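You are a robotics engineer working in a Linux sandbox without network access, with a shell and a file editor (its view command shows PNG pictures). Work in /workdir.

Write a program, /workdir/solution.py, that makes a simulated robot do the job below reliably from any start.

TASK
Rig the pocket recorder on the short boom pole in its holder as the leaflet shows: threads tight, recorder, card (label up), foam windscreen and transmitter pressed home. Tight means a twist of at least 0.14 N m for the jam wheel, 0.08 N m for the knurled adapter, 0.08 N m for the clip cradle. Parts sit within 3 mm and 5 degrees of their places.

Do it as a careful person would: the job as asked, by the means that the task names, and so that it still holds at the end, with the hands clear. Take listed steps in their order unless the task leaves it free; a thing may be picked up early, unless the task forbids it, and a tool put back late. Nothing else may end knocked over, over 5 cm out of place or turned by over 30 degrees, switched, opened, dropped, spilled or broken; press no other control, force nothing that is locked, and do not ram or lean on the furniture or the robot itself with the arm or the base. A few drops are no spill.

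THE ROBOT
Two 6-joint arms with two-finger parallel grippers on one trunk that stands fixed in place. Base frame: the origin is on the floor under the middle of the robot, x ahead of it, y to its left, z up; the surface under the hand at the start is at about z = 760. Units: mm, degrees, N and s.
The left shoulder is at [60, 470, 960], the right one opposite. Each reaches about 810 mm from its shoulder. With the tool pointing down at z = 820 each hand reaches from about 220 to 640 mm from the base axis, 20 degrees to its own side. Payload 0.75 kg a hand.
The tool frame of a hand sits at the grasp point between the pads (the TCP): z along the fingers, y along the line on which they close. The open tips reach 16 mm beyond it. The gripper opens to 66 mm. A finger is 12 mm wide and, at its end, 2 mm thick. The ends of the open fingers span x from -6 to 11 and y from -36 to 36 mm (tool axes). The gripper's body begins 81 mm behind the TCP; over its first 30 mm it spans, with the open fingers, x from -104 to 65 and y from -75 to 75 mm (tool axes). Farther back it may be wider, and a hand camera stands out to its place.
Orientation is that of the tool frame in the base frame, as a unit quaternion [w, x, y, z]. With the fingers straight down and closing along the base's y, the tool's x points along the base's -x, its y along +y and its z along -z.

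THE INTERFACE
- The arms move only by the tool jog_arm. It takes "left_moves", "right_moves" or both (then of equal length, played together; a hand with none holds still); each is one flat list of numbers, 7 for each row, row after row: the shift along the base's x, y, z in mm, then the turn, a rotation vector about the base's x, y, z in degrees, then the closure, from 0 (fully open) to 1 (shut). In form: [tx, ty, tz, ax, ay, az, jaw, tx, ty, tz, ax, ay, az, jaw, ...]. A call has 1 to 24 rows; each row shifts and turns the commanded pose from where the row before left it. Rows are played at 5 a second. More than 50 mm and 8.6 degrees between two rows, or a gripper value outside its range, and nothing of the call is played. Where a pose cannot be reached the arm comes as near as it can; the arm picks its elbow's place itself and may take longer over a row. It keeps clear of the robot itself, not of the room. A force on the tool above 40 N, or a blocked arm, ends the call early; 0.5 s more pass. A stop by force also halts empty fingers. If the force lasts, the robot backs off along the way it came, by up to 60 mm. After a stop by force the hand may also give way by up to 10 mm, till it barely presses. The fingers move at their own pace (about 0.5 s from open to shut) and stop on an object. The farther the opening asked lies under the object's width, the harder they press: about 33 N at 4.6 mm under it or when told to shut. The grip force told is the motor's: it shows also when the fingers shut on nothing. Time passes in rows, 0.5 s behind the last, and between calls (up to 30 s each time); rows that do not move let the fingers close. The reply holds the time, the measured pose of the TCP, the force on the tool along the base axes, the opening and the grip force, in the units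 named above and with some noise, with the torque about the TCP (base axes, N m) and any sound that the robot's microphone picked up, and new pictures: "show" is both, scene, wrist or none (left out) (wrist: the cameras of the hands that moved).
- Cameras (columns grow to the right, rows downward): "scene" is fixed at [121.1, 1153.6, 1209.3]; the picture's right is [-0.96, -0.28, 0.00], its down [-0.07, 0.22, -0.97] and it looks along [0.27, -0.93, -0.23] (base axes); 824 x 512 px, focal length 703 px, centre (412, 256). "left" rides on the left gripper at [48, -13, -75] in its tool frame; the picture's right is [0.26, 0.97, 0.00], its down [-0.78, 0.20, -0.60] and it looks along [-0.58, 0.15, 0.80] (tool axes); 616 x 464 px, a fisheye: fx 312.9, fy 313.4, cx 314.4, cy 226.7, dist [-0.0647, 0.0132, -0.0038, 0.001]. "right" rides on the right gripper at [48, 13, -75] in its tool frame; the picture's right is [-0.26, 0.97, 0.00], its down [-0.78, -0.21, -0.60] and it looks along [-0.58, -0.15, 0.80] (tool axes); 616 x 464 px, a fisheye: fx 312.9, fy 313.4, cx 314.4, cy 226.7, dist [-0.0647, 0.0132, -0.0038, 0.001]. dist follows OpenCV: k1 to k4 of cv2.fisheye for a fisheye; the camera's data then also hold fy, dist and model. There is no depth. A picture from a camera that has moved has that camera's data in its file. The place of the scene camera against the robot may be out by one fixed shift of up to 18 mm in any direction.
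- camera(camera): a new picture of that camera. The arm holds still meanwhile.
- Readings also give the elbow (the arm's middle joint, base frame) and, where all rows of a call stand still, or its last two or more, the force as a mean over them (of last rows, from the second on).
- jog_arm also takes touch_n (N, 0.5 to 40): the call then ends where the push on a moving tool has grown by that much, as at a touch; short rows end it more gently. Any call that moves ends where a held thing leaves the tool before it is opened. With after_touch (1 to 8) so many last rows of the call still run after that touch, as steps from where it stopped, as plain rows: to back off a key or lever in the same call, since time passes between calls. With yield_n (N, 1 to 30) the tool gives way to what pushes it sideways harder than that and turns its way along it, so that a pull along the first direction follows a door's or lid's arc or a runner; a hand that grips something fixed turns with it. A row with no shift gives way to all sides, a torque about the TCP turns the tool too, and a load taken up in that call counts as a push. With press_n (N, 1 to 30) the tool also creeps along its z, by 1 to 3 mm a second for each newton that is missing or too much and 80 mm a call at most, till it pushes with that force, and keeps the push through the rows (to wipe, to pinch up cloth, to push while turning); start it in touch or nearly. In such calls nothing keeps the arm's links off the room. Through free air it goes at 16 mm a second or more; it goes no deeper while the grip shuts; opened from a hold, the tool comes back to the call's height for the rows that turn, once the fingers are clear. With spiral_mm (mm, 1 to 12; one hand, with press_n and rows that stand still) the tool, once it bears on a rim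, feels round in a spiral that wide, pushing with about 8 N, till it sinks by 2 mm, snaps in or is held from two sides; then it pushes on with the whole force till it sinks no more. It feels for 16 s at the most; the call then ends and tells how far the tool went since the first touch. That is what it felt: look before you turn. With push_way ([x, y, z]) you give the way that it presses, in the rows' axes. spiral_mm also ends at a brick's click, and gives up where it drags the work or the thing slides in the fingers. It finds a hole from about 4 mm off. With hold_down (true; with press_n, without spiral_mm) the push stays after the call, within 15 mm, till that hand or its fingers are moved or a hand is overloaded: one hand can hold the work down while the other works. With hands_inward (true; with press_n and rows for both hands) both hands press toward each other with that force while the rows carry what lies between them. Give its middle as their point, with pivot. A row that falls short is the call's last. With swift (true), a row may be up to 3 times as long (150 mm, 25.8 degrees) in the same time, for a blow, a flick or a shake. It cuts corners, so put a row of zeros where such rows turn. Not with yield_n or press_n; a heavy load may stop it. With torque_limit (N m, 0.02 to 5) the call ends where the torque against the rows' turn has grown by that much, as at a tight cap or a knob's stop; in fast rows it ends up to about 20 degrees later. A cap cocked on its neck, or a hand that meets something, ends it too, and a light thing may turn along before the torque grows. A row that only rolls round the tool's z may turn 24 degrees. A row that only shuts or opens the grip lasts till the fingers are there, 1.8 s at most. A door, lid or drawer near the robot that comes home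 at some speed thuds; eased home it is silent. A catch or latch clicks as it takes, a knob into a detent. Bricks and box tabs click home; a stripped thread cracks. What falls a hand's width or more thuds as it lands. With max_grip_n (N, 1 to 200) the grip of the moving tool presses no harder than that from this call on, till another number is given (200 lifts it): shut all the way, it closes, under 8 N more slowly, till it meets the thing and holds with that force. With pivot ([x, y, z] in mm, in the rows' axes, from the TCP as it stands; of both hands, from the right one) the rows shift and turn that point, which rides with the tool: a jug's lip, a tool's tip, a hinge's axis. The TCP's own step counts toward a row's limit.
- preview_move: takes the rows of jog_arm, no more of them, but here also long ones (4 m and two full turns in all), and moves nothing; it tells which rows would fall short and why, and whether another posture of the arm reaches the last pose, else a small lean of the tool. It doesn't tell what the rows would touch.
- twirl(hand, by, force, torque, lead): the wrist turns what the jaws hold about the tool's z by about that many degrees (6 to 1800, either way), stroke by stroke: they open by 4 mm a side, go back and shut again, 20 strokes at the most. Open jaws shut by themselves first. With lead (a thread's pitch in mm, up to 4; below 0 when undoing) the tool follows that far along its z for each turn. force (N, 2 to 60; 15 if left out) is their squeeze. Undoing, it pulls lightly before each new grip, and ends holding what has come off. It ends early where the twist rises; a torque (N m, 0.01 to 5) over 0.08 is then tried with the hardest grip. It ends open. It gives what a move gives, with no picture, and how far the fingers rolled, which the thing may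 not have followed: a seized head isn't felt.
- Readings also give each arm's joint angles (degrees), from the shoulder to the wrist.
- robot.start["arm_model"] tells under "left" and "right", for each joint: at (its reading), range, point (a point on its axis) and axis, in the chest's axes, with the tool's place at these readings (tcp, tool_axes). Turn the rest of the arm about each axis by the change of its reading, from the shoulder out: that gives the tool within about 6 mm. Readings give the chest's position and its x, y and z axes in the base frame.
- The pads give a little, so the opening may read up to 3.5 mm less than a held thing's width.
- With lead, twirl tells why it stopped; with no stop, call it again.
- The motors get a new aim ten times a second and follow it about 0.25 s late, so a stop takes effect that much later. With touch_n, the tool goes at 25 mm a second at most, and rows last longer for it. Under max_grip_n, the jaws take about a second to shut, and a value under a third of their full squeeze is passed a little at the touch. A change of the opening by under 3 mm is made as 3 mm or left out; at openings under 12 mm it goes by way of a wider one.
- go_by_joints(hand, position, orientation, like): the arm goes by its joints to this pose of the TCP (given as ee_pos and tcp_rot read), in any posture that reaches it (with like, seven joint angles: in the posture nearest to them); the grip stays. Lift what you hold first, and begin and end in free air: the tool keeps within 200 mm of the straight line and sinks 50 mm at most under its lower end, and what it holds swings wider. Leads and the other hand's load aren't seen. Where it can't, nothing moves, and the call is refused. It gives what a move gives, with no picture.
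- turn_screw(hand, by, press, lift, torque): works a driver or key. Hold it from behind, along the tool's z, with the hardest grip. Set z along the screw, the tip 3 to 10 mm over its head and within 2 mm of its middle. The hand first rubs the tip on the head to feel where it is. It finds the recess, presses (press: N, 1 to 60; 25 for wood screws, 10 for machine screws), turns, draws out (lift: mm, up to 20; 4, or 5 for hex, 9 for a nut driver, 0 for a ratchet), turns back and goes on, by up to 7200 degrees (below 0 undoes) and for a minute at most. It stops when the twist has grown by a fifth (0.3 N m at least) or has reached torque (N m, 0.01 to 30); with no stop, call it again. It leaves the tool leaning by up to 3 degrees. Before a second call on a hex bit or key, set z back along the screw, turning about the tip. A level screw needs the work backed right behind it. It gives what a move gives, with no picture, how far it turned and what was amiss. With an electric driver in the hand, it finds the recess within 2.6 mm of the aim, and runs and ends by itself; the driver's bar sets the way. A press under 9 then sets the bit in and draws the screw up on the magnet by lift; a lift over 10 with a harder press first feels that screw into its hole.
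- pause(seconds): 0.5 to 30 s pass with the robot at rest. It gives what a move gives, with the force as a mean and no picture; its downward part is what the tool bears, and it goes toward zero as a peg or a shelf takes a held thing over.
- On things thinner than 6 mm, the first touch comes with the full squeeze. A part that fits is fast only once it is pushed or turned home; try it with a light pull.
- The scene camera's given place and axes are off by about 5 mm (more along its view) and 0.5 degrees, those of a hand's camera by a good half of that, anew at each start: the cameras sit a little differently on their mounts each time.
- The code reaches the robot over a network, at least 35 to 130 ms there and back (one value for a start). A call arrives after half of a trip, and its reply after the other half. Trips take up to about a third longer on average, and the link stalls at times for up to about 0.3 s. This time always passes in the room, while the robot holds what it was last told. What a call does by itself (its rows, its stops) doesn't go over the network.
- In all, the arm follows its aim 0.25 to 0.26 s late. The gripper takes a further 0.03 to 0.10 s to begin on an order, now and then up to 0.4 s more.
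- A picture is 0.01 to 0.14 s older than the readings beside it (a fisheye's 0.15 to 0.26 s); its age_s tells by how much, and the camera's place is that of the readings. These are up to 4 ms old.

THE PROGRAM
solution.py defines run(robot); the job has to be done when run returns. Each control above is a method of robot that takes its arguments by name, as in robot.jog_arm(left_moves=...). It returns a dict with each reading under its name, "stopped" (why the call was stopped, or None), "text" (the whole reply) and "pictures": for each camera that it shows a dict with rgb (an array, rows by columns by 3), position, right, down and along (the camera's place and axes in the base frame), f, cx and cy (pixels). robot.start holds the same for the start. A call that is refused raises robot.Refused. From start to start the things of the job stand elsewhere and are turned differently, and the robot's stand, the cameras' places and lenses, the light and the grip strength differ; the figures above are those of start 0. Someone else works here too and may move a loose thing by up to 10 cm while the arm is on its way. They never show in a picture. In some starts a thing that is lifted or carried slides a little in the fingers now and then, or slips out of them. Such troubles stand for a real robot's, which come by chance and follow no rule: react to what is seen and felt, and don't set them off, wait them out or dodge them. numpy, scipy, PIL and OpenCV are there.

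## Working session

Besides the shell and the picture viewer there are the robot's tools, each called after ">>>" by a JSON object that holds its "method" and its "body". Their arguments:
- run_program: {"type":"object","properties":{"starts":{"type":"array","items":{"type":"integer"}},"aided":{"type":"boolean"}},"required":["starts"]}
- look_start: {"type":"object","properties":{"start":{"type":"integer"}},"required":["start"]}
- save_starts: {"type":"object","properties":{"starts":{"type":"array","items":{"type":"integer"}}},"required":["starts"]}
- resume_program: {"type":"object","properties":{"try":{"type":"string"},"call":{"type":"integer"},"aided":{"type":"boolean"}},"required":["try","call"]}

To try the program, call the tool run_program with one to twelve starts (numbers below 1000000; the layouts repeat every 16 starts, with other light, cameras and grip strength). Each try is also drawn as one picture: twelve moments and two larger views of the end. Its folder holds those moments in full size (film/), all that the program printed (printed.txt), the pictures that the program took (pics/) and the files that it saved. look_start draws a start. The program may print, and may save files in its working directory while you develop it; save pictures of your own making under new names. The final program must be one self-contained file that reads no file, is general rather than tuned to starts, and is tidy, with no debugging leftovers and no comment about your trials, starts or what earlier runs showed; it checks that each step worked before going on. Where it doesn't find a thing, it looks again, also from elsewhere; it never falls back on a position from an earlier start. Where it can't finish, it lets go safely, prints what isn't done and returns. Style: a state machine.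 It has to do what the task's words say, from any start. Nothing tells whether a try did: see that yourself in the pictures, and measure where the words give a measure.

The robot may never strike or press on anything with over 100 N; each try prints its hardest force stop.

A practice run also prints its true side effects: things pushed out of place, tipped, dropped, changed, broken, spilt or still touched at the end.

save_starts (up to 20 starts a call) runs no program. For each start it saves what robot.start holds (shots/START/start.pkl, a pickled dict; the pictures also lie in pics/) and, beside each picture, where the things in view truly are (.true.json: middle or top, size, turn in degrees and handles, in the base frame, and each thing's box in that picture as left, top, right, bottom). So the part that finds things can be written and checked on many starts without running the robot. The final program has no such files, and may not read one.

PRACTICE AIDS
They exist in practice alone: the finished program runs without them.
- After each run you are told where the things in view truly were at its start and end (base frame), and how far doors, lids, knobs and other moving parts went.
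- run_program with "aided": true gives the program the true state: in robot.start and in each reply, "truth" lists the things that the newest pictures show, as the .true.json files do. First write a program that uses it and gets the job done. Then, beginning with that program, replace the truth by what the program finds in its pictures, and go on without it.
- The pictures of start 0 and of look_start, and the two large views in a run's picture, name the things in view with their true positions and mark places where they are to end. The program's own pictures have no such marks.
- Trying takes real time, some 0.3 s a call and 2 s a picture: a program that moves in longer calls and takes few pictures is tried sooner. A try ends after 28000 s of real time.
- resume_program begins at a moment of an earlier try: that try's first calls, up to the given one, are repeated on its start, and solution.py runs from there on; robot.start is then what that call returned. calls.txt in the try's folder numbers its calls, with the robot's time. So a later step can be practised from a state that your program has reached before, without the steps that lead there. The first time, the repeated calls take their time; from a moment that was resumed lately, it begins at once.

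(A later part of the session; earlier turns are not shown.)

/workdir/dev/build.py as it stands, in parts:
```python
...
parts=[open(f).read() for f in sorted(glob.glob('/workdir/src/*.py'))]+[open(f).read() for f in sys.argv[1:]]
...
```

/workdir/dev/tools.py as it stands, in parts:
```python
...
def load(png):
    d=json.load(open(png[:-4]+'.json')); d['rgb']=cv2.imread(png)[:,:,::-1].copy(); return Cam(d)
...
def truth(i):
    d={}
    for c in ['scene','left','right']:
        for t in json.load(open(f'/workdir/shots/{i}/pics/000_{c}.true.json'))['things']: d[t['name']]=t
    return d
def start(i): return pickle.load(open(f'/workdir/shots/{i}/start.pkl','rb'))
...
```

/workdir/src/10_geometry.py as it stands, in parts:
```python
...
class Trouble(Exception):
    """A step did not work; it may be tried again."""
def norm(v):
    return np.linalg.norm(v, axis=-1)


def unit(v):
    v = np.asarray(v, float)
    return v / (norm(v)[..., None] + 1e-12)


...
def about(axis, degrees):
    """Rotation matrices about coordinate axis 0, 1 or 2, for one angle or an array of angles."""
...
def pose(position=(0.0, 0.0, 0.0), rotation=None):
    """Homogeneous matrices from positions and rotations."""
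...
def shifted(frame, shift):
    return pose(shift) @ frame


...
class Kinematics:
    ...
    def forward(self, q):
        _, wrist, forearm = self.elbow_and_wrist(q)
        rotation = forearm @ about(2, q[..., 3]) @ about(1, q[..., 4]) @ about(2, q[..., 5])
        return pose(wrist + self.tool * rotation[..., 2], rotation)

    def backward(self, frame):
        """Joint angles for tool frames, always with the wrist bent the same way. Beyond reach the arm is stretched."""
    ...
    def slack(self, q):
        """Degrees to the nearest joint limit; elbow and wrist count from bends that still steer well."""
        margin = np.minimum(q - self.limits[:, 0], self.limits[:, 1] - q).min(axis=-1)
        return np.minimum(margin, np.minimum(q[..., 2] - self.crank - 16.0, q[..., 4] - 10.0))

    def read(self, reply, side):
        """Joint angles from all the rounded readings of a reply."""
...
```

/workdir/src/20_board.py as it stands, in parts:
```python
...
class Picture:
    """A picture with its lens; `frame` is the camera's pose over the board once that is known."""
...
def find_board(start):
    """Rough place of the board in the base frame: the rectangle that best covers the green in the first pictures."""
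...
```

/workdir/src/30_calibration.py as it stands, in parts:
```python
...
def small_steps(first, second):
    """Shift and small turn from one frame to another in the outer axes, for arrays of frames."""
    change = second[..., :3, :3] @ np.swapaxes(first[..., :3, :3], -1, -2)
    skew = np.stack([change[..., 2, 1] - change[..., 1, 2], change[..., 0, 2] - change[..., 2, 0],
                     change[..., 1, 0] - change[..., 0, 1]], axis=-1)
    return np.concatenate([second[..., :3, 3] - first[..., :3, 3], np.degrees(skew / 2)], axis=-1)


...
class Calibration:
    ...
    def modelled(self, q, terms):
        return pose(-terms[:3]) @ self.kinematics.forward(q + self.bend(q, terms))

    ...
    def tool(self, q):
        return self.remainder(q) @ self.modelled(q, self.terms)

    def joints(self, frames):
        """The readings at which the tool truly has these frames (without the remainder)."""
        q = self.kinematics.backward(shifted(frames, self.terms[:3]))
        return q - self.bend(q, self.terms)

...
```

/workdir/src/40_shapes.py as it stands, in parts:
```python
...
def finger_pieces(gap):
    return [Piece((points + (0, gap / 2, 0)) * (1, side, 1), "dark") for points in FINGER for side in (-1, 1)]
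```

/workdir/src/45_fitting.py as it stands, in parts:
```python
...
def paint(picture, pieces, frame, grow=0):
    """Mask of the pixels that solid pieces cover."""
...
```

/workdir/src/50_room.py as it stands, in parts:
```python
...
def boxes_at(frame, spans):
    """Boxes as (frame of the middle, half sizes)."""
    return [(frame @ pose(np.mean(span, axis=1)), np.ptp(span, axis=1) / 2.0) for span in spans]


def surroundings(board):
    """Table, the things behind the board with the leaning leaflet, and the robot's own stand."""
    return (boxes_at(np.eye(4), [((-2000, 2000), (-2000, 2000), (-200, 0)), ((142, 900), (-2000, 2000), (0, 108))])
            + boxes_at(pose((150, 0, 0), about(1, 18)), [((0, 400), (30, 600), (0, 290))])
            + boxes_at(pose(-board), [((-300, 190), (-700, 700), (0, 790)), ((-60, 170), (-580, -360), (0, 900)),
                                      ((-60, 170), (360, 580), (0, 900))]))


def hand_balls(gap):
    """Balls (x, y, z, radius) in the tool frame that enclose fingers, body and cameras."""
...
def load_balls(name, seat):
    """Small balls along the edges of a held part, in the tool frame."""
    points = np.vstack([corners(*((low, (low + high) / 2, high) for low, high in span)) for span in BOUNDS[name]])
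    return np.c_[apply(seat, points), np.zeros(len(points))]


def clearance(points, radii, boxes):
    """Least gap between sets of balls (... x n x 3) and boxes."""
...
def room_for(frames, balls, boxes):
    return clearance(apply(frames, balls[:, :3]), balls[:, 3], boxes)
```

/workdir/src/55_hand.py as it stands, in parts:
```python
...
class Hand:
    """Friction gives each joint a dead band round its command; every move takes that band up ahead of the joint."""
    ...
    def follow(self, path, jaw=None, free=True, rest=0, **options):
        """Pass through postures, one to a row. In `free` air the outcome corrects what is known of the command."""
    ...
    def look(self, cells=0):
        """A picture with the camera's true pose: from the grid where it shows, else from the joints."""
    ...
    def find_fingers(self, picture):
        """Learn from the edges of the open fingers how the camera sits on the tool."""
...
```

```bash
cd /workdir; cat dev/lib.py dev/build.py dev/e4.py dev/tools.py; ls runs runs/* shots | head -80
```

```text
import glob,pickle,json,os,sys,time
for _f in sorted(glob.glob('/workdir/src/*.py')): exec(compile(open(_f).read(),_f,'exec'))
from tools import sheet,save,zoom,truth,start
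np.set_printoptions(linewidth=200,suppress=True,precision=2)
def told(d): return pose(d['position'],Rotation.from_matrix(np.column_stack([d['right'],d['down'],d['along']])).as_matrix())
def oldlog(run): return pickle.load(open(glob.glob(f'/workdir/runs/{run}*/log.pkl')[0],'rb'))
def pics(name='loc004'):
    out=[]
    for e in pickle.load(open(f'/workdir/dev/{name}.pkl','rb')):
        P=Picture(e['data']); P.frame=e['frame']; P.e=e; out.append(P)
    return out
def plane(P,frame,u0,u1,v0,v1,res,gamma=1.0,tick=10):
    """picture resampled on the xy plane of frame"""
    us=np.arange(u0,u1,res); vs=np.arange(v1,v0,-res); U,V=np.meshgrid(us,vs)
    px=P.pixels(apply(frame,np.stack([U,V,0*U],-1).reshape(-1,3))).reshape(U.shape+(2,)).astype(np.float32)
    im=cv2.remap(P.rgb,px[...,0],px[...,1],cv2.INTER_CUBIC); im=(255*(im/255.)**gamma).astype(np.uint8)
    for u in range(int(math.ceil(u0/tick))*tick,int(u1),tick):
        x=int((u-u0)/res); cv2.line(im,(x,0),(x,8),(255,255,0),1); cv2.putText(im,str(u),(x-10,20),0,0.38,(255,255,0),1,cv2.LINE_AA)
        for v in range(int(math.ceil(v0/tick))*tick,int(v1),tick): im[max(0,int((v1-v)/res)-1):int((v1-v)/res)+1,max(0,x-1):x+1]=(255,0,255)
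    for v in range(int(math.ceil(v0/tick))*tick,int(v1),tick):
        y=int((v1-v)/res); cv2.line(im,(0,y),(8,y),(255,255,0),1); cv2.putText(im,str(v),(10,y+4),0,0.38,(255,255,0),1,cv2.LINE_AA)
    return im
def draw(P,items,z=3,size=None,gamma=0.8,reach=2,covers=()):
    """zoomed overlay of [(pieces,frame)]"""
    Es=[Edges(P,p,f,reach,covers) for p,f in items]; Es=[e for e in Es if e.count]
    px=np.vstack([e.pixels for e in Es]) if Es else np.array([[0,0],[616,464]]); c=(px.min(0)+px.max(0))/2
    size=size or 400; z=min(6,size/(np.ptp(px,axis=0).max()+24)); o=c-size/2/z
    M=np.array([[1/z,0,o[0]],[0,1/z,o[1]]]); im=cv2.warpAffine(P.rgb,M,(size,size),flags=cv2.INTER_CUBIC|cv2.WARP_INVERSE_MAP)
    im=(255*(im/255.)**gamma).astype(np.uint8)
    for e in Es:
        for p,s,of in zip(e.pixels,e.strength,e.offset):
            u=((p-o)*z*4).round().astype(int); cv2.circle(im,tuple(map(int,u)),4,(0,255,255) if s>.25 and abs(of)<1 else (255,0,255),-1,cv2.LINE_AA,2)
    return im
def balance(P):
    g=is_green(P.soft); P.soft=P.soft*(np.array([140,180,148])/np.median(P.soft[g],axis=0)).astype(np.float32)
import glob,sys
parts=[open(f).read() for f in sorted(glob.glob('/workdir/src/*.py'))]+[open(f).read() for f in sys.argv[1:]]
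open('/workdir/solution.py','w').write('\n\n\n'.join(p.strip('\n') for p in parts)+'\n')
import pickle
LOG=[]
class A:
    def __init__(s,robot,side):
        s.robot,s.side=robot,side; s.K=Kinematics(robot.start['arm_model'][side],robot.start['chest position'])
        s.q=s.K.read(robot.start,side); s.aim=s.q.copy(); s.jaw=0
    def rows(s,goal):
        n=1
        while True:
            F=s.K.forward(s.aim+np.linspace(0,1,n+1)[:,None]*(goal-s.aim))
            r=np.array([np.r_[b[:3,3]-a[:3,3],turn_of(b[:3,:3]@a[:3,:3].T),s.jaw] for a,b in zip(F,F[1:])])
            if norm(r[:,:3]).max()<45 and norm(r[:,3:6]).max()<8.3: return r
            n+=1
    def play(s,r,tag='',**kw):
        for i in range(0,len(r),24):
            rep=s.robot.jog_arm(**{s.side+'_moves':[float(x) for x in np.ravel(r[i:i+24])]},**kw)
        s.q=s.K.read(rep,s.side); s.rep=rep
        t=[l for l in rep['text'].split('\n') if not (l.startswith(('time','left_','right_','chest')) or 'joints allow' in l)]
        if t or tag: print(tag,rep['time'],rep['stopped'],t,rep[s.side+'_ee_pos'],rep[s.side+'_ft_force'])
    def go(s,goal,still=0):
        r=s.rows(goal); d=goal-s.aim; s.play(np.vstack([r]+[[0,0,0,0,0,0,s.jaw]]*still)); s.aim=goal.copy()
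        LOG.append((s.side,s.aim.copy(),s.q.copy(),d,still,s.rep[s.side+'_ft_force'],s.rep[s.side+'_moment']))
DOWN=np.diag([-1.,1,-1])
def run(robot):
    np.set_printoptions(linewidth=200,suppress=True,precision=2)
    rng=np.random.default_rng(1)
    H={k:A(robot,k) for k in ('left','right')}
    for k,sg in (('left',1),('right',-1)):
        a=H[k]; a.go(a.K.backward(pose((380,sg*330,1020),about(2,-sg*30)@DOWN),a.q))
    for k,sg in (('left',1),('right',-1)):
        a=H[k]
        for i in range(14):
            while True:
                F=pose((rng.uniform(300,500),sg*rng.uniform(100,400),rng.uniform(930,980)),about(2,-sg*30)@about(1,rng.uniform(-50,5))@about(0,rng.uniform(-30,30))@about(2,rng.uniform(-70,70))@DOWN)
                q=a.K.backward(F,a.q)
                if a.K.slack(q)>5 and q[4]>20: break
            a.go(q,still=0); a.go(q,still=2)
            for j in range(2): a.go(a.aim+rng.choice([-2.5,2.5],6),still=j)
    a=H['right']
    a.go(a.K.backward(pose((330,-430,900),DOWN),a.q)); a.jaw=1; a.go(a.aim,3)
    Z=lambda z,n=1:[[0,0,z,0,0,0,1]]*n
    a.play(Z(-20,4),'down'); a.play(Z(0,2),'still')
    a.play(Z(-5,14),'touch',touch_n=4); a.play(Z(0,2),'still'); a.play(Z(0,2),'still')
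    a.play(Z(10,3),'up30'); a.play(Z(-10,2),'down20')
    a.play(Z(-5,6),'touch8',touch_n=8); a.play(Z(0,2),'still')
    a.play(Z(10,3),'up30'); a.play(Z(-10,2),'down20')
    a.play(Z(0,15),'press10',press_n=10); a.play(Z(0,2),'still'); a.play(Z(0,2),'still')
    a.play(Z(10,3),'up30'); a.play(Z(-10,2),'down20')
    for i in range(8): a.play(Z(-2,2),'down4')
    a.play(Z(10,6),'up60')
    pickle.dump(LOG,open('log.pkl','wb'))
from base import *
import json,pickle,glob,os
def load(png):
    d=json.load(open(png[:-4]+'.json')); d['rgb']=cv2.imread(png)[:,:,::-1].copy(); return Cam(d)
def ortho(c,x0,x1,y0,y1,z,res):
    xs=np.arange(x1,x0,-res); ys=np.arange(y1,y0,-res)
    X,Y=np.meshgrid(xs,ys,indexing='ij'); P=np.stack([X,Y,np.full_like(X,z)],-1)
    uv=c.proj(P).astype(np.float32)
    return cv2.remap(c.rgb,uv[...,0],uv[...,1],cv2.INTER_CUBIC)
def save(n,im): cv2.imwrite(n,im[:,:,::-1] if im.ndim==3 else im)
def truth(i):
    d={}
    for c in ['scene','left','right']:
        for t in json.load(open(f'/workdir/shots/{i}/pics/000_{c}.true.json'))['things']: d[t['name']]=t
    return d
def start(i): return pickle.load(open(f'/workdir/shots/{i}/start.pkl','rb'))
def shots(run):
    L=pickle.load(open(glob.glob(f'/workdir/runs/{run}*/log.pkl')[0],'rb'))
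    out=[]
    for e in L:
        if 'tag' in e:
            c=Cam(e['r']['pictures'][e['side']]); c.e=e; c.tag=e['tag']; out.append(c)
    return out
def sheet(ims,cols,name,labels=None):
    ims=[im.copy() for im in ims]
    if labels:
        for im,l in zip(ims,labels): cv2.putText(im,str(l),(4,16),0,0.5,(255,255,0),1,cv2.LINE_AA)
    while len(ims)%cols: ims.append(np.zeros_like(ims[0]))
    save(name,np.vstack([np.hstack(ims[i:i+cols]) for i in range(0,len(ims),cols)]))
def crop(c,w=130,h=110,z=2,cx=314,cy=227,rot=True,gamma=1):
    im=c.rgb[cy-h:cy+h,cx-w:cx+w]
    if gamma!=1: im=(255*(im/255.)**gamma).astype(np.uint8)
    im=cv2.resize(im,None,fx=z,fy=z,interpolation=cv2.INTER_CUBIC)
    return cv2.rotate(im,cv2.ROTATE_180) if rot else im
def zoom(c,u0,v0,w,h,z,gamma=1.0,step=10):
    im=c.rgb if hasattr(c,'rgb') else c
    M=np.array([[1/z,0,u0],[0,1/z,v0]]); im=cv2.warpAffine(im,M,(int(w*z),int(h*z)),flags=cv2.INTER_CUBIC|cv2.WARP_INVERSE_MAP)
    if gamma!=1: im=(255*(im/255.)**gamma).astype(np.uint8)
    if step:
        for u in range((int(u0)//step+1)*step,int(u0+w),step):
            x=int((u-u0)*z); cv2.line(im,(x,0),(x,6),(255,255,0),1)
            if u%(2*step)==0: cv2.putText(im,str(u),(x-12,18),0,0.4,(255,255,0),1,cv2.LINE_AA)
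        for v in range((int(v0)//step+1)*step,int(v0+h),step):
            y=int((v-v0)*z); cv2.line(im,(0,y),(6,y),(255,255,0),1)
            if v%(2*step)==0: cv2.putText(im,str(v),(8,y+4),0,0.4,(255,255,0),1,cv2.LINE_AA)
    return im
runs:
002_start0
003_start10
004_start10
005_start10
006_start10
006_start26
006_start3
006_start8

runs/002_start0:
calls.txt
film
film.png
pics
printed.txt
solution.py

runs/003_start10:
calls.txt
film
film.png
pics
printed.txt
solution.py

runs/004_start10:
calls.txt
film
film.png
log.pkl
pics
printed.txt
solution.py

runs/005_start10:
calls.txt
film
film.png
log.pkl
pics
printed.txt
solution.py

runs/006_start10:
calls.txt
film
film.png
log.pkl
pics
printed.txt
solution.py

runs/006_start26:
calls.txt
film
film.png
log.pkl
pics
printed.txt
solution.py

runs/006_start3:
calls.txt
film
film.png
log.pkl
pics
printed.txt
solution.py

runs/006_start8:
calls.txt
film
film.png
log.pkl
pics
printed.txt
solution.py
```

View /workdir/start0/pics/000_scene.png

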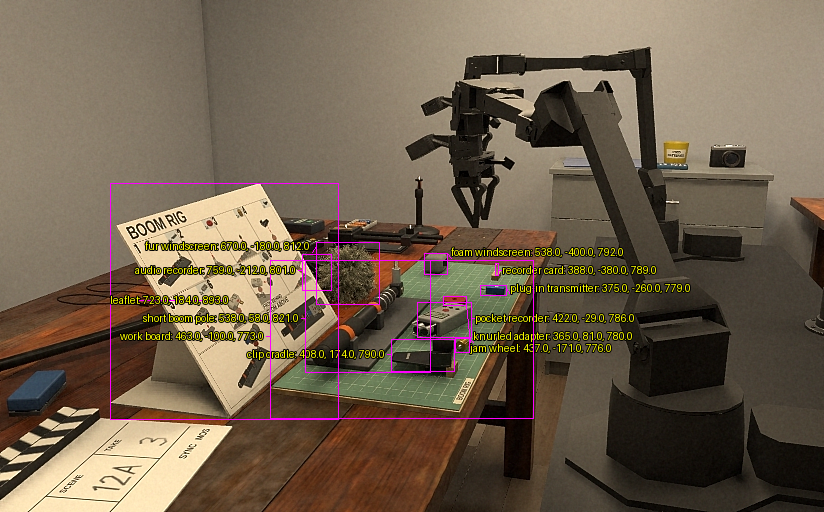

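```bash
cd /workdir/dev; ls ../shots; cat > t8.py <<'E'
from lib import *
for i in range(16):
    T=truth(i); 
    if i==0: print(json.dumps(T['clip cradle'])); print(list(T))
    g=lambda t: np.array(t.get('middle',t.get('top')))
    b=g(T['work board']); b[2]=771
    s=f"{i:2d} b={b[:2]} "
    for n in ('jam wheel','knurled adapter','clip cradle','pocket recorder'):
        t=T.get(n)
        if t: p=g(t)-b; s+=f"| {n.split()[1][:3]} {p[0]:5.0f} {p[1]:5.0f} {p[2]:3.0f} y{t.get('turn',0):5.0f} " if np.isscalar(t.get('turn',0)) else f"| {n.split()[1][:3]} {p.round()} {t.get('turn')}"
    print(s)
E
python t8.py; cat t5.py
```

```text
0
1
10
11
12
13
14
15
2
3
4
5
6
7
8
9
{"name": "clip cradle", "centre": [408.0, 174.0, 790.0], "size": [59.0, 95.0, 39.0], "yaw": -81.0, "tilt": 0, "foot_top_z": [771.0, 810.0]}
['jam wheel', 'knurled adapter', 'clip cradle', 'pocket recorder', 'recorder card', 'foam windscreen', 'plug-in transmitter', 'short boom pole', 'work board', 'fur windscreen', 'card flap', 'audio recorder', 'leaflet']
from lib import *
S=pics()
for P in S:
    c=Calibration.__new__(Calibration); side=P.e['side']; m=nominal_mount(side); m[:3,3]+=(2.3,-2.6,5.9) if side=='right' else (-1.3,-.4,-.3)
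    P.tool=P.frame@inverse(m); P.hidden=paint(P,finger_pieces(66),P.tool,4); balance(P)
lie=lambda x,y,z,yaw,back:pose((x,y,z),about(2,yaw)@about(0,90))@pose((0,0,-back))
G={'wheel':(flat(-51,-76,0,0),[1,2,6,7]),'adapter':(lie(-96,-8,9,52,12),[3,4,5,6,7,8,9]),'recorder':(flat(10,-183,0,-9),[0,10,11,12,13,14,15,16]),
'transmitter':(lie(-88,-160,8,-90,27),[17,18,19,20,21]),'card':(flat(-75,-280,2,90),[22,23,24,25,26]),'foam':(lie(75,-300,21,90,23),[27,28,29,30,31]),'stud':(flat(75,0,0,0),[32,33,34,35,36]),
'cradle':(pose((-25,337,20),about(2,3)@about(0,21))@pose((0,4,-20.5)),[37,38,39,40,41,42,43])}
if __name__=='__main__':
  ims=[];lab=[]
  for n,(g,idx) in G.items():
    t=time.time(); F=Fit([S[i] for i in idx],SHAPES[n],g,loose(3,3)); t=time.time()-t
    print(n,'all',step_to(g,F.frame),round(F.quality,2),F.frame[:3,3],round(t,2))
    for i in idx:
        f=Fit([S[i]],SHAPES[n],nudged(F.frame,np.array([1.5,-1.5,1,2,2,-2])),loose(3,3)); print('    ',i,step_to(F.frame,f.frame),round(f.quality,2),round(f.seen,2),np.sqrt(np.diag(f.spread)))
    for i in idx[1:4]: ims.append(draw(S[i],[(SHAPES[n],F.frame)],size=320)); lab.append(f'{n} {i}')
  sheet(ims,6,'/tmp/a.png',lab)Traceback (most recent call last):
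  File "/workdir/dev/t8.py", line 6, in <module>
    b=g(T['work board']); b[2]=771
                          ~^^^
IndexError: too many indices for array: array is 0-dimensional, but 1 were indexed
```

```bash
cd /workdir/dev; cat > t8.py <<'E'
from lib import *
for i in range(16):
    T=truth(i); 
    g=lambda t: np.array(t['centre'],float)
    b=g(T['work board']); b[2]=771
    s=f"{i:2d} b={b[:2]} "
    for n in ('jam wheel','knurled adapter','clip cradle','pocket recorder'):
        t=T.get(n)
        if t: p=g(t)-b; s+=f"| {n.split()[1][:3]} {p[0]:4.0f} {p[1]:4.0f} {p[2]:2.0f} y{t.get('yaw',0):4.0f} t{t['tilt']:3.0f}"
    print(s)
print(start(0)['arm_model']['right']['range'])
E
python t8.py
```

```text
 0 b=[ 463. -100.] | whe  -26  -71  5 y -14 t  0| ada  -98  181  9 y-100 t 90| cra  -55  274 19 y -81 t  0| rec  -41   71 15 y -19 t  0
 1 b=[ 413. -100.] | whe  -18  -78  5 y   3 t  0| ada  -42  349  9 y  47 t 90| cra  -31  247 20 y  16 t 21| rec   42 -400 15 y  75 t  0
 2 b=[413.   0.] | whe  -85  138  5 y-132 t  0| ada  -73  -85  9 y-173 t 90| cra  -67  280 19 y -90 t  0| rec   58 -148 15 y  24 t  0
 3 b=[ 413. -150.] | whe  -45   26  5 y 106 t  0| ada  -16  -40  9 y   5 t 92| cra  -53  356 20 y-140 t 21| rec  -22 -391 15 y  76 t  0
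 4 b=[363. -50.] | whe  -28  233  5 y-141 t  0| ada -103  186  9 y  18 t 90| cra  -87  374 20 y -11 t 21| rec   51 -170 15 y 142 t  0
 5 b=[413.   0.] | whe -103   80  5 y -45 t  0| ada  -12  350  9 y  24 t 90| cra  -68  280 19 y -90 t  0| rec  -69  -36 15 y -72 t  0
 6 b=[ 413. -150.] | whe  -90  -70  5 y -96 t  0| ada  -61  214  9 y   8 t 90| cra  -54  292 19 y -86 t  0| rec   56 -156 15 y  23 t  0
 7 b=[413. -50.] | whe  -88  357  5 y -74 t  0| ada  -85  302  9 y -84 t 90| cra  -52   75 20 y 137 t 21| rec    3 -162 15 y-152 t  0
 8 b=[413. 100.] | whe -101   69  5 y-129 t  0| ada  -12   -3  9 y-113 t 90| cra  -57  203 20 y-153 t 21| rec   36 -201 15 y-105 t  0
 9 b=[ 363. -200.] | whe  -39  -68  5 y 143 t  0| ada  -58    5  9 y  99 t 90| cra  -51  343 20 y -40 t 21| rec   35 -186 15 y  71 t  0
10 b=[ 363. -150.] | whe  -51  -76  5 y-165 t  0| ada  -96   -8  9 y  52 t 90| cra  -25  337 20 y   3 t 21| rec   10 -183 15 y  -9 t  0
11 b=[ 363. -200.] | whe  -70  126  5 y-134 t  0| ada  -38   40  9 y  -6 t 90| cra  -79  264 19 y -56 t  0| rec   17 -134 15 y-177 t  0
12 b=[ 413. -200.] | whe  -50  185  5 y  65 t  0| ada  -13    0  9 y-104 t 90| cra  -54  291 20 y  55 t 21| rec  -81  -49 15 y  -8 t  0
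13 b=[ 363. -150.] | whe  -58  232  5 y 114 t  0| ada  -34   -5  9 y  38 t 90| cra  -64  374 20 y 101 t 21| rec   21 -384 15 y -73 t  0
14 b=[413. -50.] | whe  -87   54  5 y -43 t  0| ada   65  -88  9 y 137 t 90| cra  -61  259 20 y 108 t 21| rec  -55  -49 15 y-139 t  0
15 b=[ 363. -200.] | whe  -33  -39  5 y-105 t  0| ada -112   85  9 y  70 t 90| cra  -71  265 19 y-109 t  0| rec   43 -145 15 y -38 t  0
[[-175.0, 175.0], [-104.0, 70.0], [0.0, 0.0], [2.0, 178.0], [-175.0, 175.0], [-105.0, 126.0], [-175.0, 175.0]]
```

```bash
cd /workdir/dev; python t5.py | grep all; ls ../runs/004_start10/pics | head -5
```

```text
wheel all [-0.26 -0.12  0.2   0.13  0.01  0.7 ] 0.9 [-51.26 -76.12   0.2 ] 0.04
adapter all [ 1.48  0.17  0.04  1.   -7.69 -0.88] 0.73 [-104.51    0.53    9.17] 0.06
recorder all [ 0.4  -0.02 -0.03  0.04  0.13 -0.12] 0.7 [  10.39 -183.08   -0.03] 0.24
transmitter all [ 0.58  0.11  0.62 -0.03 -0.06  0.21] 0.83 [ -61.62 -160.58    8.11] 0.05
card all [-1.08  0.52  0.2   0.32 -0.04  0.58] 0.55 [ -75.52 -281.08    2.2 ] 0.03
foam all [-1.26 -1.23 -0.05 -2.98 -0.1   0.06] 0.51 [  51.95 -301.26   19.77] 0.05
stud all [ 0.3   0.11  0.2  -0.06  0.12 -0.  ] 0.74 [75.3   0.11  0.2 ] 0.08
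cradle all [-0.85 -0.09  0.48 -0.24  0.87  0.14] 0.54 [-26.41 347.77   2.71] 0.14
000_left.json
000_left.png
000_right.json
000_right.png
000_scene.json
```

```bash
cd /workdir; ls runs/002_start0/pics runs/003_start10/pics | grep png | tr '\n' ' '; ls /tmp/*.png pics | head -50; cat runs/003_start10/printed.txt | head -20
```

```text
000_left.png 000_right.png 000_scene.png 002_left.png 004_left.png 006_left.png 009_left.png 011_left.png 013_left.png 000_left.png 000_right.png 000_scene.png 004_right.png /tmp/a.png
/tmp/b.png
/tmp/l002.png
/tmp/l004.png
/tmp/l011.png
/tmp/l013.png
/tmp/o.png
/tmp/sc0.png
/tmp/sc1.png
/tmp/sc2.png
/tmp/sc3.png

pics:
board 180 85 300 True [ 340. -300.  982.] [-4.1  1.1 -0. ] [-0.4  0.2 -0.2]
Traceback (most recent call last):
  File "solution.py", line 161, in run
    views(R,'board',b+[0,-150,0],[(180,85,300)])
    ~~~~~^^^^^^^^^^^^^^^^^^^^^^^^^^^^^^^^^^^^^^^
  File "solution.py", line 158, in views
    if ok: A.shot(f'{name} {az} {el} {d}')
           ~~~~~~^^^^^^^^^^^^^^^^^^^^^^^^^
  File "solution.py", line 131, in shot
    r=s.robot.camera(camera=s.side); s.take(r)
                                     ~~~~~~^^^
  File "solution.py", line 29, in take
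    s.p=np.array(r[s.side+'_ee_pos'],float); s.R=quat_R(r[s.side+'_tcp_rot'])
                 ~^^^^^^^^^^^^^^^^^^
KeyError: 'right_ee_pos'
```

```bash
cd /workdir; python -c "
import cv2,numpy as np
a=[cv2.imread(f'/tmp/l{n}.png') for n in ('002','004','011','013')]
print([x.shape for x in a])
"
```

```text
[(1160, 1540, 3), (1160, 1540, 3), (1160, 1540, 3), (1160, 1540, 3)]
```

View /tmp/l011.png

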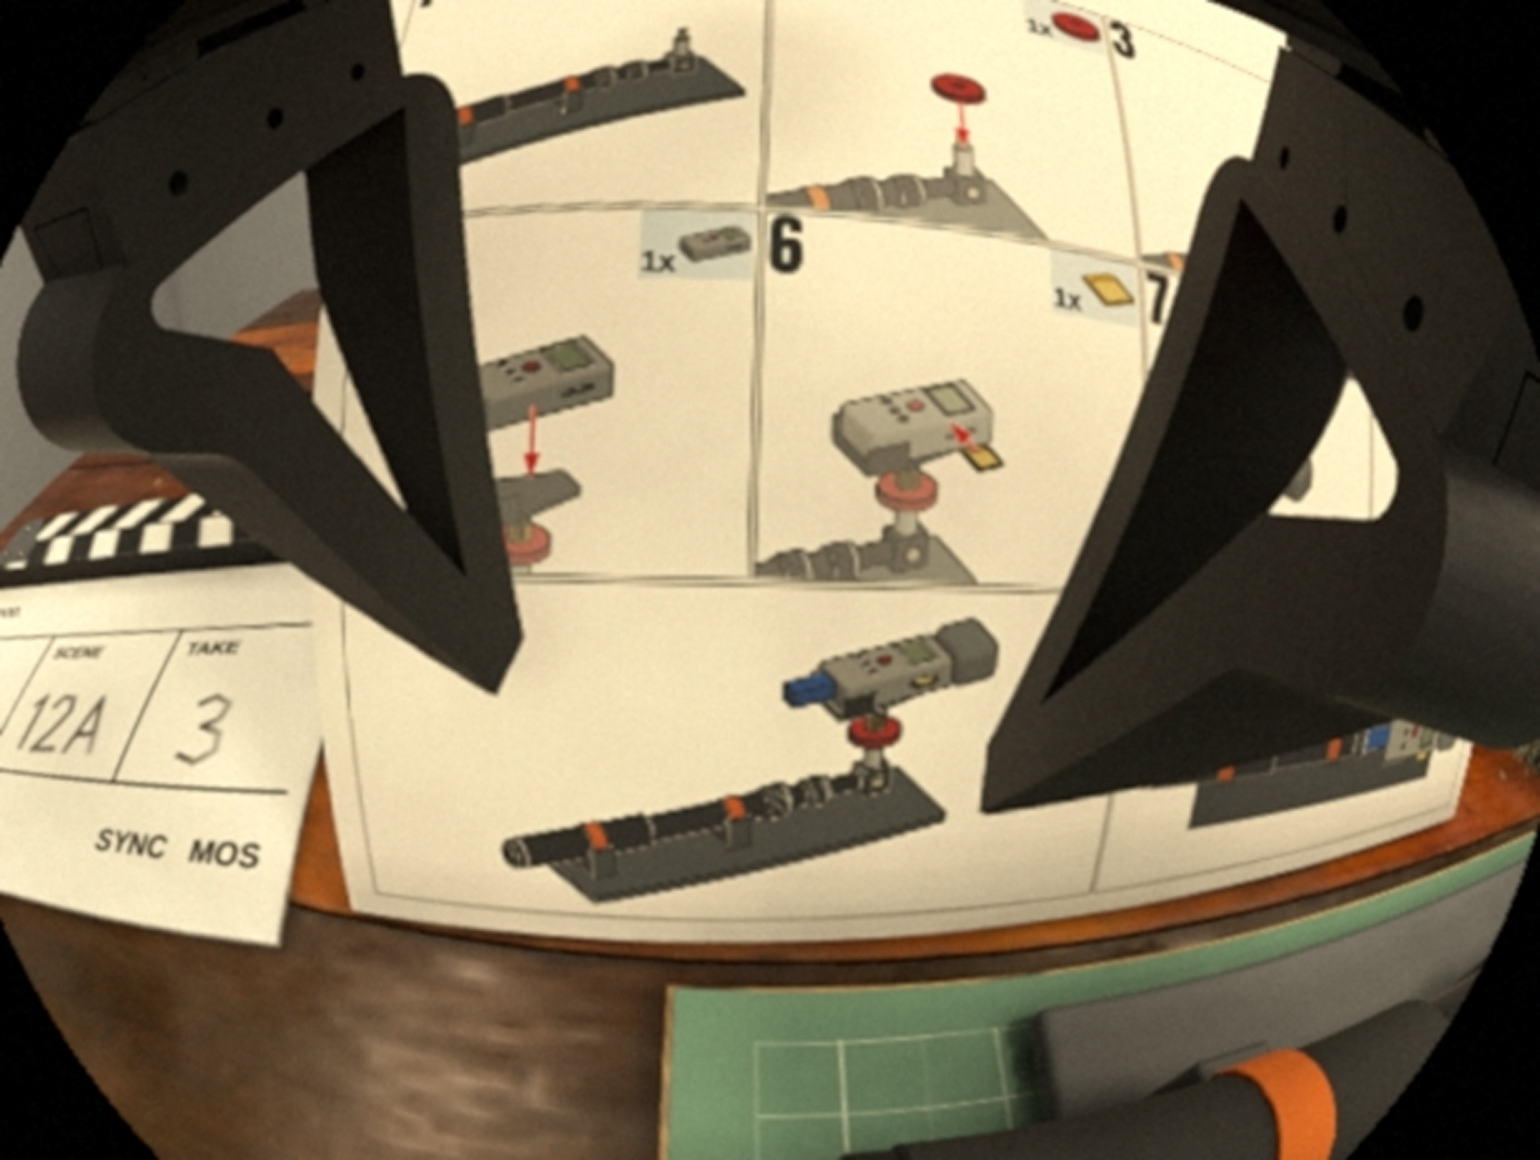

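```bash
cd /workdir/dev; python - <<'E'
from lib import *
T=truth(10)
for n,t in T.items(): print(t)
for i in range(16):
    s=start(i); print(i,s['left_ee_pos'],s['right_ee_pos'],s['chest position'],s['arm_model']['right']['point'][1])
E
```

```text
{'name': 'jam wheel', 'centre': [312.0, -226.0, 776.0], 'size': [46.0, 46.0, 10.0], 'yaw': -165.0, 'tilt': 0, 'foot_top_z': [771.0, 780.0], 'box': [385, 53, 428, 95]}
{'name': 'knurled adapter', 'centre': [267.0, -158.0, 780.0], 'size': [18.0, 18.0, 24.0], 'yaw': 52.0, 'tilt': 90, 'foot_top_z': [771.0, 789.0], 'box': [438, 23, 462, 47]}
{'name': 'clip cradle', 'centre': [338.0, 187.0, 791.0], 'size': [59.0, 95.0, 39.0], 'yaw': 3.0, 'tilt': 21, 'foot_top_z': [756.0, 826.0], 'box': [575, 48, 632, 121]}
{'name': 'pocket recorder', 'centre': [373.0, -333.0, 786.0], 'size': [52.0, 110.0, 30.0], 'yaw': -9.0, 'tilt': 0, 'foot_top_z': [771.0, 801.0], 'box': [288, 112, 382, 165]}
{'name': 'recorder card', 'centre': [288.0, -430.0, 789.0], 'size': [24.0, 2.0, 32.0], 'yaw': -90.0, 'tilt': 0, 'foot_top_z': [773.0, 805.0], 'box': [226, 91, 250, 103]}
{'name': 'foam windscreen', 'centre': [438.0, -450.0, 792.0], 'size': [58.0, 42.0, 46.0], 'yaw': -90.0, 'tilt': 90, 'foot_top_z': [771.0, 813.0], 'box': [238, 181, 287, 227]}
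{'name': 'plug-in transmitter', 'centre': [275.0, -310.0, 779.0], 'size': [20.0, 16.0, 54.0], 'yaw': -90.0, 'tilt': 90, 'foot_top_z': [771.0, 787.0], 'box': [319, 36, 345, 78]}
{'name': 'short boom pole', 'centre': [438.0, 8.0, 821.0], 'size': [110.0, 425.0, 101.0], 'yaw': -180.0, 'tilt': 0, 'foot_top_z': [771.0, 872.0], 'box': [419, 52, 632, 193]}
{'name': 'work board', 'centre': [363.0, -150.0, 773.0], 'size': [800.0, 290.0, 27.0], 'yaw': -90.0, 'tilt': 0, 'foot_top_z': [760.0, 787.0], 'box': [134, -55, 646, 244]}
{'name': 'fur windscreen', 'centre': [565.0, -225.0, 812.0], 'size': [107.0, 114.0, 100.0], 'yaw': 11.0, 'tilt': 88, 'foot_top_z': [755.0, 869.0], 'box': [385, 202, 469, 298]}
{'name': 'leaflet', 'centre': [625.0, 139.0, 893.0], 'size': [420.0, 193.0, 265.0], 'yaw': -89.0, 'tilt': 0, 'foot_top_z': [760.0, 1025.0], 'box': [528, 134, 642, 370]}
{'name': 'level rocker', 'centre': [639.0, -258.0, 837.0], 'handles': [[634.0, -255.0, 839.0]], 'moves': 'turns', 'axis': [-0.46, -0.89, 0.03], 'pivot': [639.0, -258.0, 837.0], 'now': -0.0, 'shut_open': [0.0, 8.0]}
0 [352.0, 24.5, 992.1] [436.7, -333.9, 1043.8] [-0.2, 0.2, 960.0] [60.0, -470.0, 0.0]
1 [349.2, 50.3, 992.2] [342.3, -356.3, 1095.2] [0.1, -0.1, 960.0] [60.0, -470.0, 0.0]
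2 [323.6, 141.8, 994.2] [277.4, -79.7, 1059.5] [-0.0, 0.1, 959.9] [60.0, -470.0, 0.0]
3 [287.8, 24.1, 1062.3] [349.8, -293.9, 1075.0] [0.0, -0.0, 960.1] [60.0, -470.0, 0.0]
4 [305.4, 180.7, 1120.1] [333.1, -116.1, 993.6] [0.3, 0.0, 960.1] [60.0, -470.0, 0.0]
5 [303.1, 183.3, 1070.6] [265.6, -112.7, 1078.6] [-0.1, -0.1, 960.1] [60.0, -470.0, 0.0]
6 [352.2, -1.1, 991.9] [345.5, -337.9, 1125.6] [0.2, -0.0, 959.7] [60.0, -470.0, 0.0]
7 [328.9, 128.3, 1020.1] [330.3, -123.5, 1045.0] [-0.0, -0.1, 960.0] [60.0, -470.0, 0.0]
8 [278.7, 219.5, 1122.7] [348.4, -47.4, 992.5] [-0.2, 0.1, 960.2] [60.0, -470.0, 0.0]
9 [286.8, -22.7, 991.5] [295.7, -437.3, 1095.8] [0.0, 0.1, 960.0] [60.0, -470.0, 0.0]
10 [287.3, -17.7, 991.5] [298.6, -342.8, 1087.2] [-0.0, 0.1, 959.8] [60.0, -470.0, 0.0]
11 [286.9, -26.1, 991.7] [390.6, -433.4, 1037.5] [-0.2, -0.0, 959.9] [60.0, -470.0, 0.0]
12 [352.1, 1.6, 991.9] [307.7, -283.3, 1098.5] [0.1, 0.1, 960.0] [60.0, -470.0, 0.0]
13 [351.9, 15.8, 991.8] [312.3, -278.9, 1124.7] [-0.0, 0.1, 960.0] [60.0, -470.0, 0.0]
14 [282.1, 63.9, 1061.1] [302.5, -183.3, 1088.8] [-0.0, 0.1, 960.0] [60.0, -470.0, 0.0]
15 [288.6, -2.5, 1016.5] [296.6, -409.4, 1084.4] [-0.0, 0.2, 960.1] [60.0, -470.0, 0.0]
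```

```bash
cd /workdir; cat > src/60_bench.py <<'E'
# ----------------------------------------------------------------------------------------------------------------------
# Moving about over the board, and looking at it
# ----------------------------------------------------------------------------------------------------------------------
SIGHT = unit([-0.31, 0.0, 0.95])


def tool_turns(azimuth, lean, spin):
    """Tool orientations that point down, leaned toward an azimuth; without spin the camera is on the near side."""
    return about(2, azimuth) @ about(1, 180.0 - np.asarray(lean, float)) @ about(2, spin)


def spaced(waypoints, kinematics, step):
    """Postures along straight joint moves, no more than `step` mm apart at the tool."""
    path = []
    for first, second in zip(waypoints, waypoints[1:]):
        probe = kinematics.forward(first + np.linspace(0, 1, 9)[:, None] * (second - first))
        moves = small_steps(probe[:-1], probe[1:])
        length = 8 * max(norm(moves[:, :3]).max(), 5.6 * norm(moves[:, 3:]).max(), 0.45 * np.abs(second - first).max())
        count = int(length / step) + 1
        path += list(first + np.arange(1, count + 1)[:, None] / count * (second - first))
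    return np.array(path)


class Bench:
    """The board with what is known to lie on it, and the two hands. One hand works while the other is parked."""

    def __init__(self, robot):
        self.board = find_board(robot.start)
        self.hands = {side: Hand(robot, side, self.board) for side in ("right", "left")}
        self.parts = {}
        self.fixtures = []
        self.random = np.random.default_rng(0)
        self.out = {"right", "left"}

    def boxes(self, *without):
        boxes = surroundings(self.board) + self.fixtures
        for name, frame in self.parts.items():
            if name not in without:
                boxes = boxes + boxes_at(frame, BOUNDS[name])
        return boxes

    def balls(self, hand, jaw=None):
        balls = hand_balls(max(hand.gap, jaw or 0.0))
        return np.vstack([balls, load_balls(hand.load, hand.seat)]) if hand.load else balls

    def route(self, hand, goal, jaw=None):
        """Waypoints to a posture: straight if there is room, else the shortest detour overhead that is found."""
        calibration, balls, boxes = hand.calibration, self.balls(hand, jaw), self.boxes()
        ends = calibration.modelled(np.array([hand.q, goal]), calibration.terms)
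        tight = room_for(ends, balls, boxes)

        def spare(waypoints):
            frames = calibration.modelled(spaced(waypoints, hand.kinematics, 12.0), calibration.terms)
            away = norm(frames[:, None, :3, 3] - ends[:, :3, 3])
            return (room_for(frames, balls, boxes) - np.minimum(28.0, (0.8 * tight - 1.0 + 0.2 * away).min(axis=1))).min()

        def lifted(index, height):
            shift = height * np.r_[self.random.normal((-0.3, 0.0), 0.35), 1.0]
            q = calibration.joints(shifted(ends[index], shift))
            q[3::2] = np.clip(q[3::2], -170.0, 170.0)
            return q

        options = [[hand.q, goal]]
        for height in np.repeat((25.0, 50.0, 80.0, 120.0, 170.0), 4):
            first, second = lifted(0, height), lifted(1, height)
            options += [[hand.q, first, goal], [hand.q, second, goal], [hand.q, first, second, goal]]
        best = (-1e3, None)
        for waypoints in options:
            if len(waypoints) > 2 and (np.ptp(np.array(waypoints)[:, 3::2], axis=0)
                                       > np.abs(goal - hand.q)[3::2] + 90.0).any():
                continue
            if len(waypoints) == 2 or hand.kinematics.slack(np.array(waypoints[1:-1])).min() > -5.0:
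                best = max(best, (spare(waypoints), waypoints), key=lambda option: option[0])
                if best[0] >= 0.0:
                    break
        if best[0] < -8.0:
            raise Trouble("no free way")
        return best[1]

    def travel(self, hand, goal, jaw=None):
        """Go to a posture through free air, with the other hand out of the way."""
        for side in self.out - {hand.side}:
            self.park(self.hands[side])
        self.out = {hand.side}
        self.go(hand, goal, jaw)

    def go(self, hand, goal, jaw=None):
        path = spaced(self.route(hand, goal, jaw), hand.kinematics, 40.0)
        before = np.vstack([hand.q, path])[-2]
        if not hand.follow(np.vstack([path[:-1], before + np.array([[0.6], [0.9], [1.0]]) * (goal - before)]), jaw):
            raise Trouble("the %s arm was stopped: %s" % (hand.side, hand.stopped))

    def park(self, hand):
        outward = 1.0 if hand.side == "left" else -1.0
        self.go(hand, hand.kinematics.backward(pose((330.0, 560.0 * outward, 1030.0), tool_turns(0.0, 0.0, 0.0))))

    def viewpoint(self, hand, target, distance, elevation=60.0, unlike=(), toward=None, without=()):
        """A posture that shows a point between the fingers, seen from about that elevation or along `toward`."""
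        count = 1500
        turns = tool_turns(self.random.uniform(-180, 180, count), 85.0 * np.sqrt(self.random.uniform(0, 1, count)),
                           self.random.uniform(-180, 180, count))
        sights = turns @ SIGHT
        eyes = target - distance * sights
        frames = pose(eyes - turns @ hand.calibration.mount[:3, 3], turns)
        q = hand.calibration.joints(frames)
        if toward is None:
            cost = np.abs(np.degrees(np.arcsin(-sights[:, 2])) - elevation)
        else:
            cost = np.degrees(np.arccos(np.clip(sights @ unit(toward), -1.0, 1.0)))
        cost = cost + 0.08 * np.abs(q - hand.q).max(axis=1) + 0.04 * np.abs(q[:, 3::2]).max(axis=1)
        for eye in unlike:
            cost += np.maximum(0.0, 40.0 - np.degrees(np.arccos(np.clip(sights @ unit(target - eye), -1.0, 1.0))))
        good = np.flatnonzero((hand.kinematics.slack(q) > 4.0) & (q[:, 4] > 20.0))
        good = good[room_for(frames[good], self.balls(hand), self.boxes()) > 22.0]
        if not len(good):
            return None, 1e3
        lines = target - sights[good, None] * np.linspace(15.0, distance, 20)[:, None]
        cost[good] += 60.0 * (clearance(lines, 0.0, self.boxes(*without)) < 2.0)
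        best = good[np.argmin(cost[good])]
        return q[best], cost[best]

    def view(self, target, distance, hand=None, cells=0, **wishes):
        """A picture of a point, by the given hand or else by the one that is better placed."""
        choices = []
        for other in [hand] if hand else self.hands.values():
            q, cost = self.viewpoint(other, np.asarray(target, float), distance, **wishes)
            choices.append((cost + 15.0 * (other.side not in self.out), other, q))
        _, hand, q = min(choices, key=lambda choice: choice[0])
        if q is None:
            raise Trouble("no place to look from")
        self.travel(hand, q)
        return hand.look(cells)

    def anchor(self, hand):
        """Tie an arm to the board with a picture of the board's corner on its side."""
        end = 1.0 if hand.side == "left" else -1.0
        for x, y, distance in ((-60, 340, 270), (-90, 360, 240), (0, 330, 300), (-100, 300, 270), (40, 360, 250)):
            picture = self.view((x, y * end, 0.0), distance, hand, cells=4, elevation=80.0)
            if picture.located:
                hand.find_fingers(picture)
                return picture
        raise Trouble("the board's grid was not recognised")

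    def survey(self):
        """Pictures of the whole board from both hands."""
        pictures = []
        for side, end in (("left", 1.0), ("right", -1.0)):
            hand = self.hands[side]
            if not hand.calibration.sightings:
                pictures.append(self.anchor(hand))
            middle = np.clip(-self.board[1], -100.0, 100.0)
            for x, share in ((30, 0.0), (-50, 0.25), (0, 0.5), (-50, 0.75), (10, 1.0)):
                y = 370.0 * end + share * (middle - 370.0 * end)
                pictures.append(self.view((x, y, 0.0), 260.0, hand, elevation=68.0,
                                          unlike=[picture.frame[:3, 3] for picture in pictures[-1:]]))
                if pictures[-1].located and len(hand.calibration.seats) < 4:
                    hand.find_fingers(pictures[-1])
        return [picture for picture in pictures if picture.located]
E
cat > dev/rec.py <<'E'
import pickle, time, traceback
LOG = []
_out = open('notes.txt', 'w')
np.set_printoptions(linewidth=200, suppress=True, precision=1)


def note(*a):
    print(*a, file=_out, flush=True)


_look = Hand.look


def _logged_look(self, cells=0):
    guess = self.tool @ self.calibration.mount
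    p = _look(self, cells)
    LOG.append(dict(side=self.side, rgb=p.rgb, lens=dict(f=p.focal[0], fy=p.focal[1], cx=p.centre[0], cy=p.centre[1], dist=p.dist),
                    frame=p.frame, tool=p.tool, located=p.located, gap=self.gap, gain=self.gain, q=self.q, load=self.load, seat=self.seat,
                    call=CALLS[0], time=self.reply['time']))
    note('look', len(LOG) - 1, 'call', CALLS[0], self.side, p.located, small_steps(guess, p.frame))
    return p


Hand.look = _logged_look
CALLS = [0]


class Counted:
    def __init__(self, robot):
        self.robot, self.start, self.Refused = robot, robot.start, robot.Refused

    def __getattr__(self, name):
        def call(**k):
            CALLS[0] += 1
            r = getattr(self.robot, name)(**k)
            self.__dict__['last'] = r
            t = [l for l in r['text'].split('\n') if not (l.startswith(('time', 'left_', 'right_', 'chest')) or 'joints allow' in l)]
            if name != 'camera' and (t or r.get('stopped')):
                note('   call', CALLS[0], name, r.get('stopped'), t)
            return r
        return call


def dump():
    for e in LOG:
        if not isinstance(e['rgb'], bytes):
            e['rgb'] = cv2.imencode('.png', e['rgb'])[1].tobytes()
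    pickle.dump(LOG, open('log.pkl', 'wb'))


def run(robot):
    try:
        experiment(Counted(robot))
    except Exception:
        note(traceback.format_exc())
        print(traceback.format_exc()[-600:])
    dump()
E
cat > dev/e5.py <<'E'
def experiment(robot):
    t=time.time()
    B=Bench(robot)
    note(B.board)
    P=B.survey()
    for h in B.hands.values(): note(h.side,h.calibration.terms)
    print(len(P),CALLS,round(time.time()-t))
E
cat >> dev/lib.py <<'E'
def rundir(run,st=None): return sorted(glob.glob(f'/workdir/runs/{run:03d}_start{st if st is not None else "*"}'))[0]
def logpics(run,st=None):
    out=[]
    for e in pickle.load(open(rundir(run,st)+'/log.pkl','rb')):
        P=Picture(dict(rgb=cv2.imdecode(np.frombuffer(e['rgb'],np.uint8),1),**e['lens'])); P.e=e
        P.frame,P.tool,P.located=e['frame'],e['tool'],e['located']; P.soft=P.soft*e['gain']
        P.fingers=P.hidden=paint(P,finger_pieces(e['gap']),P.tool,3); out.append(P)
    return out
E
cd dev; python - <<'E'
import re
s=open('/workdir/src/60_bench.py').read()
s=s.replace('''        self.fixtures = []
''','''        self.fixtures = boxes_at(np.eye(4), [((-150, 150), (-450, 450), (0, 40)), ((20, 150), (-80, 420), (0, 105))])
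''')
open('/workdir/src/60_bench.py','w').write(s)
E
python build.py rec.py e5.py
```

```text
(no output)
```

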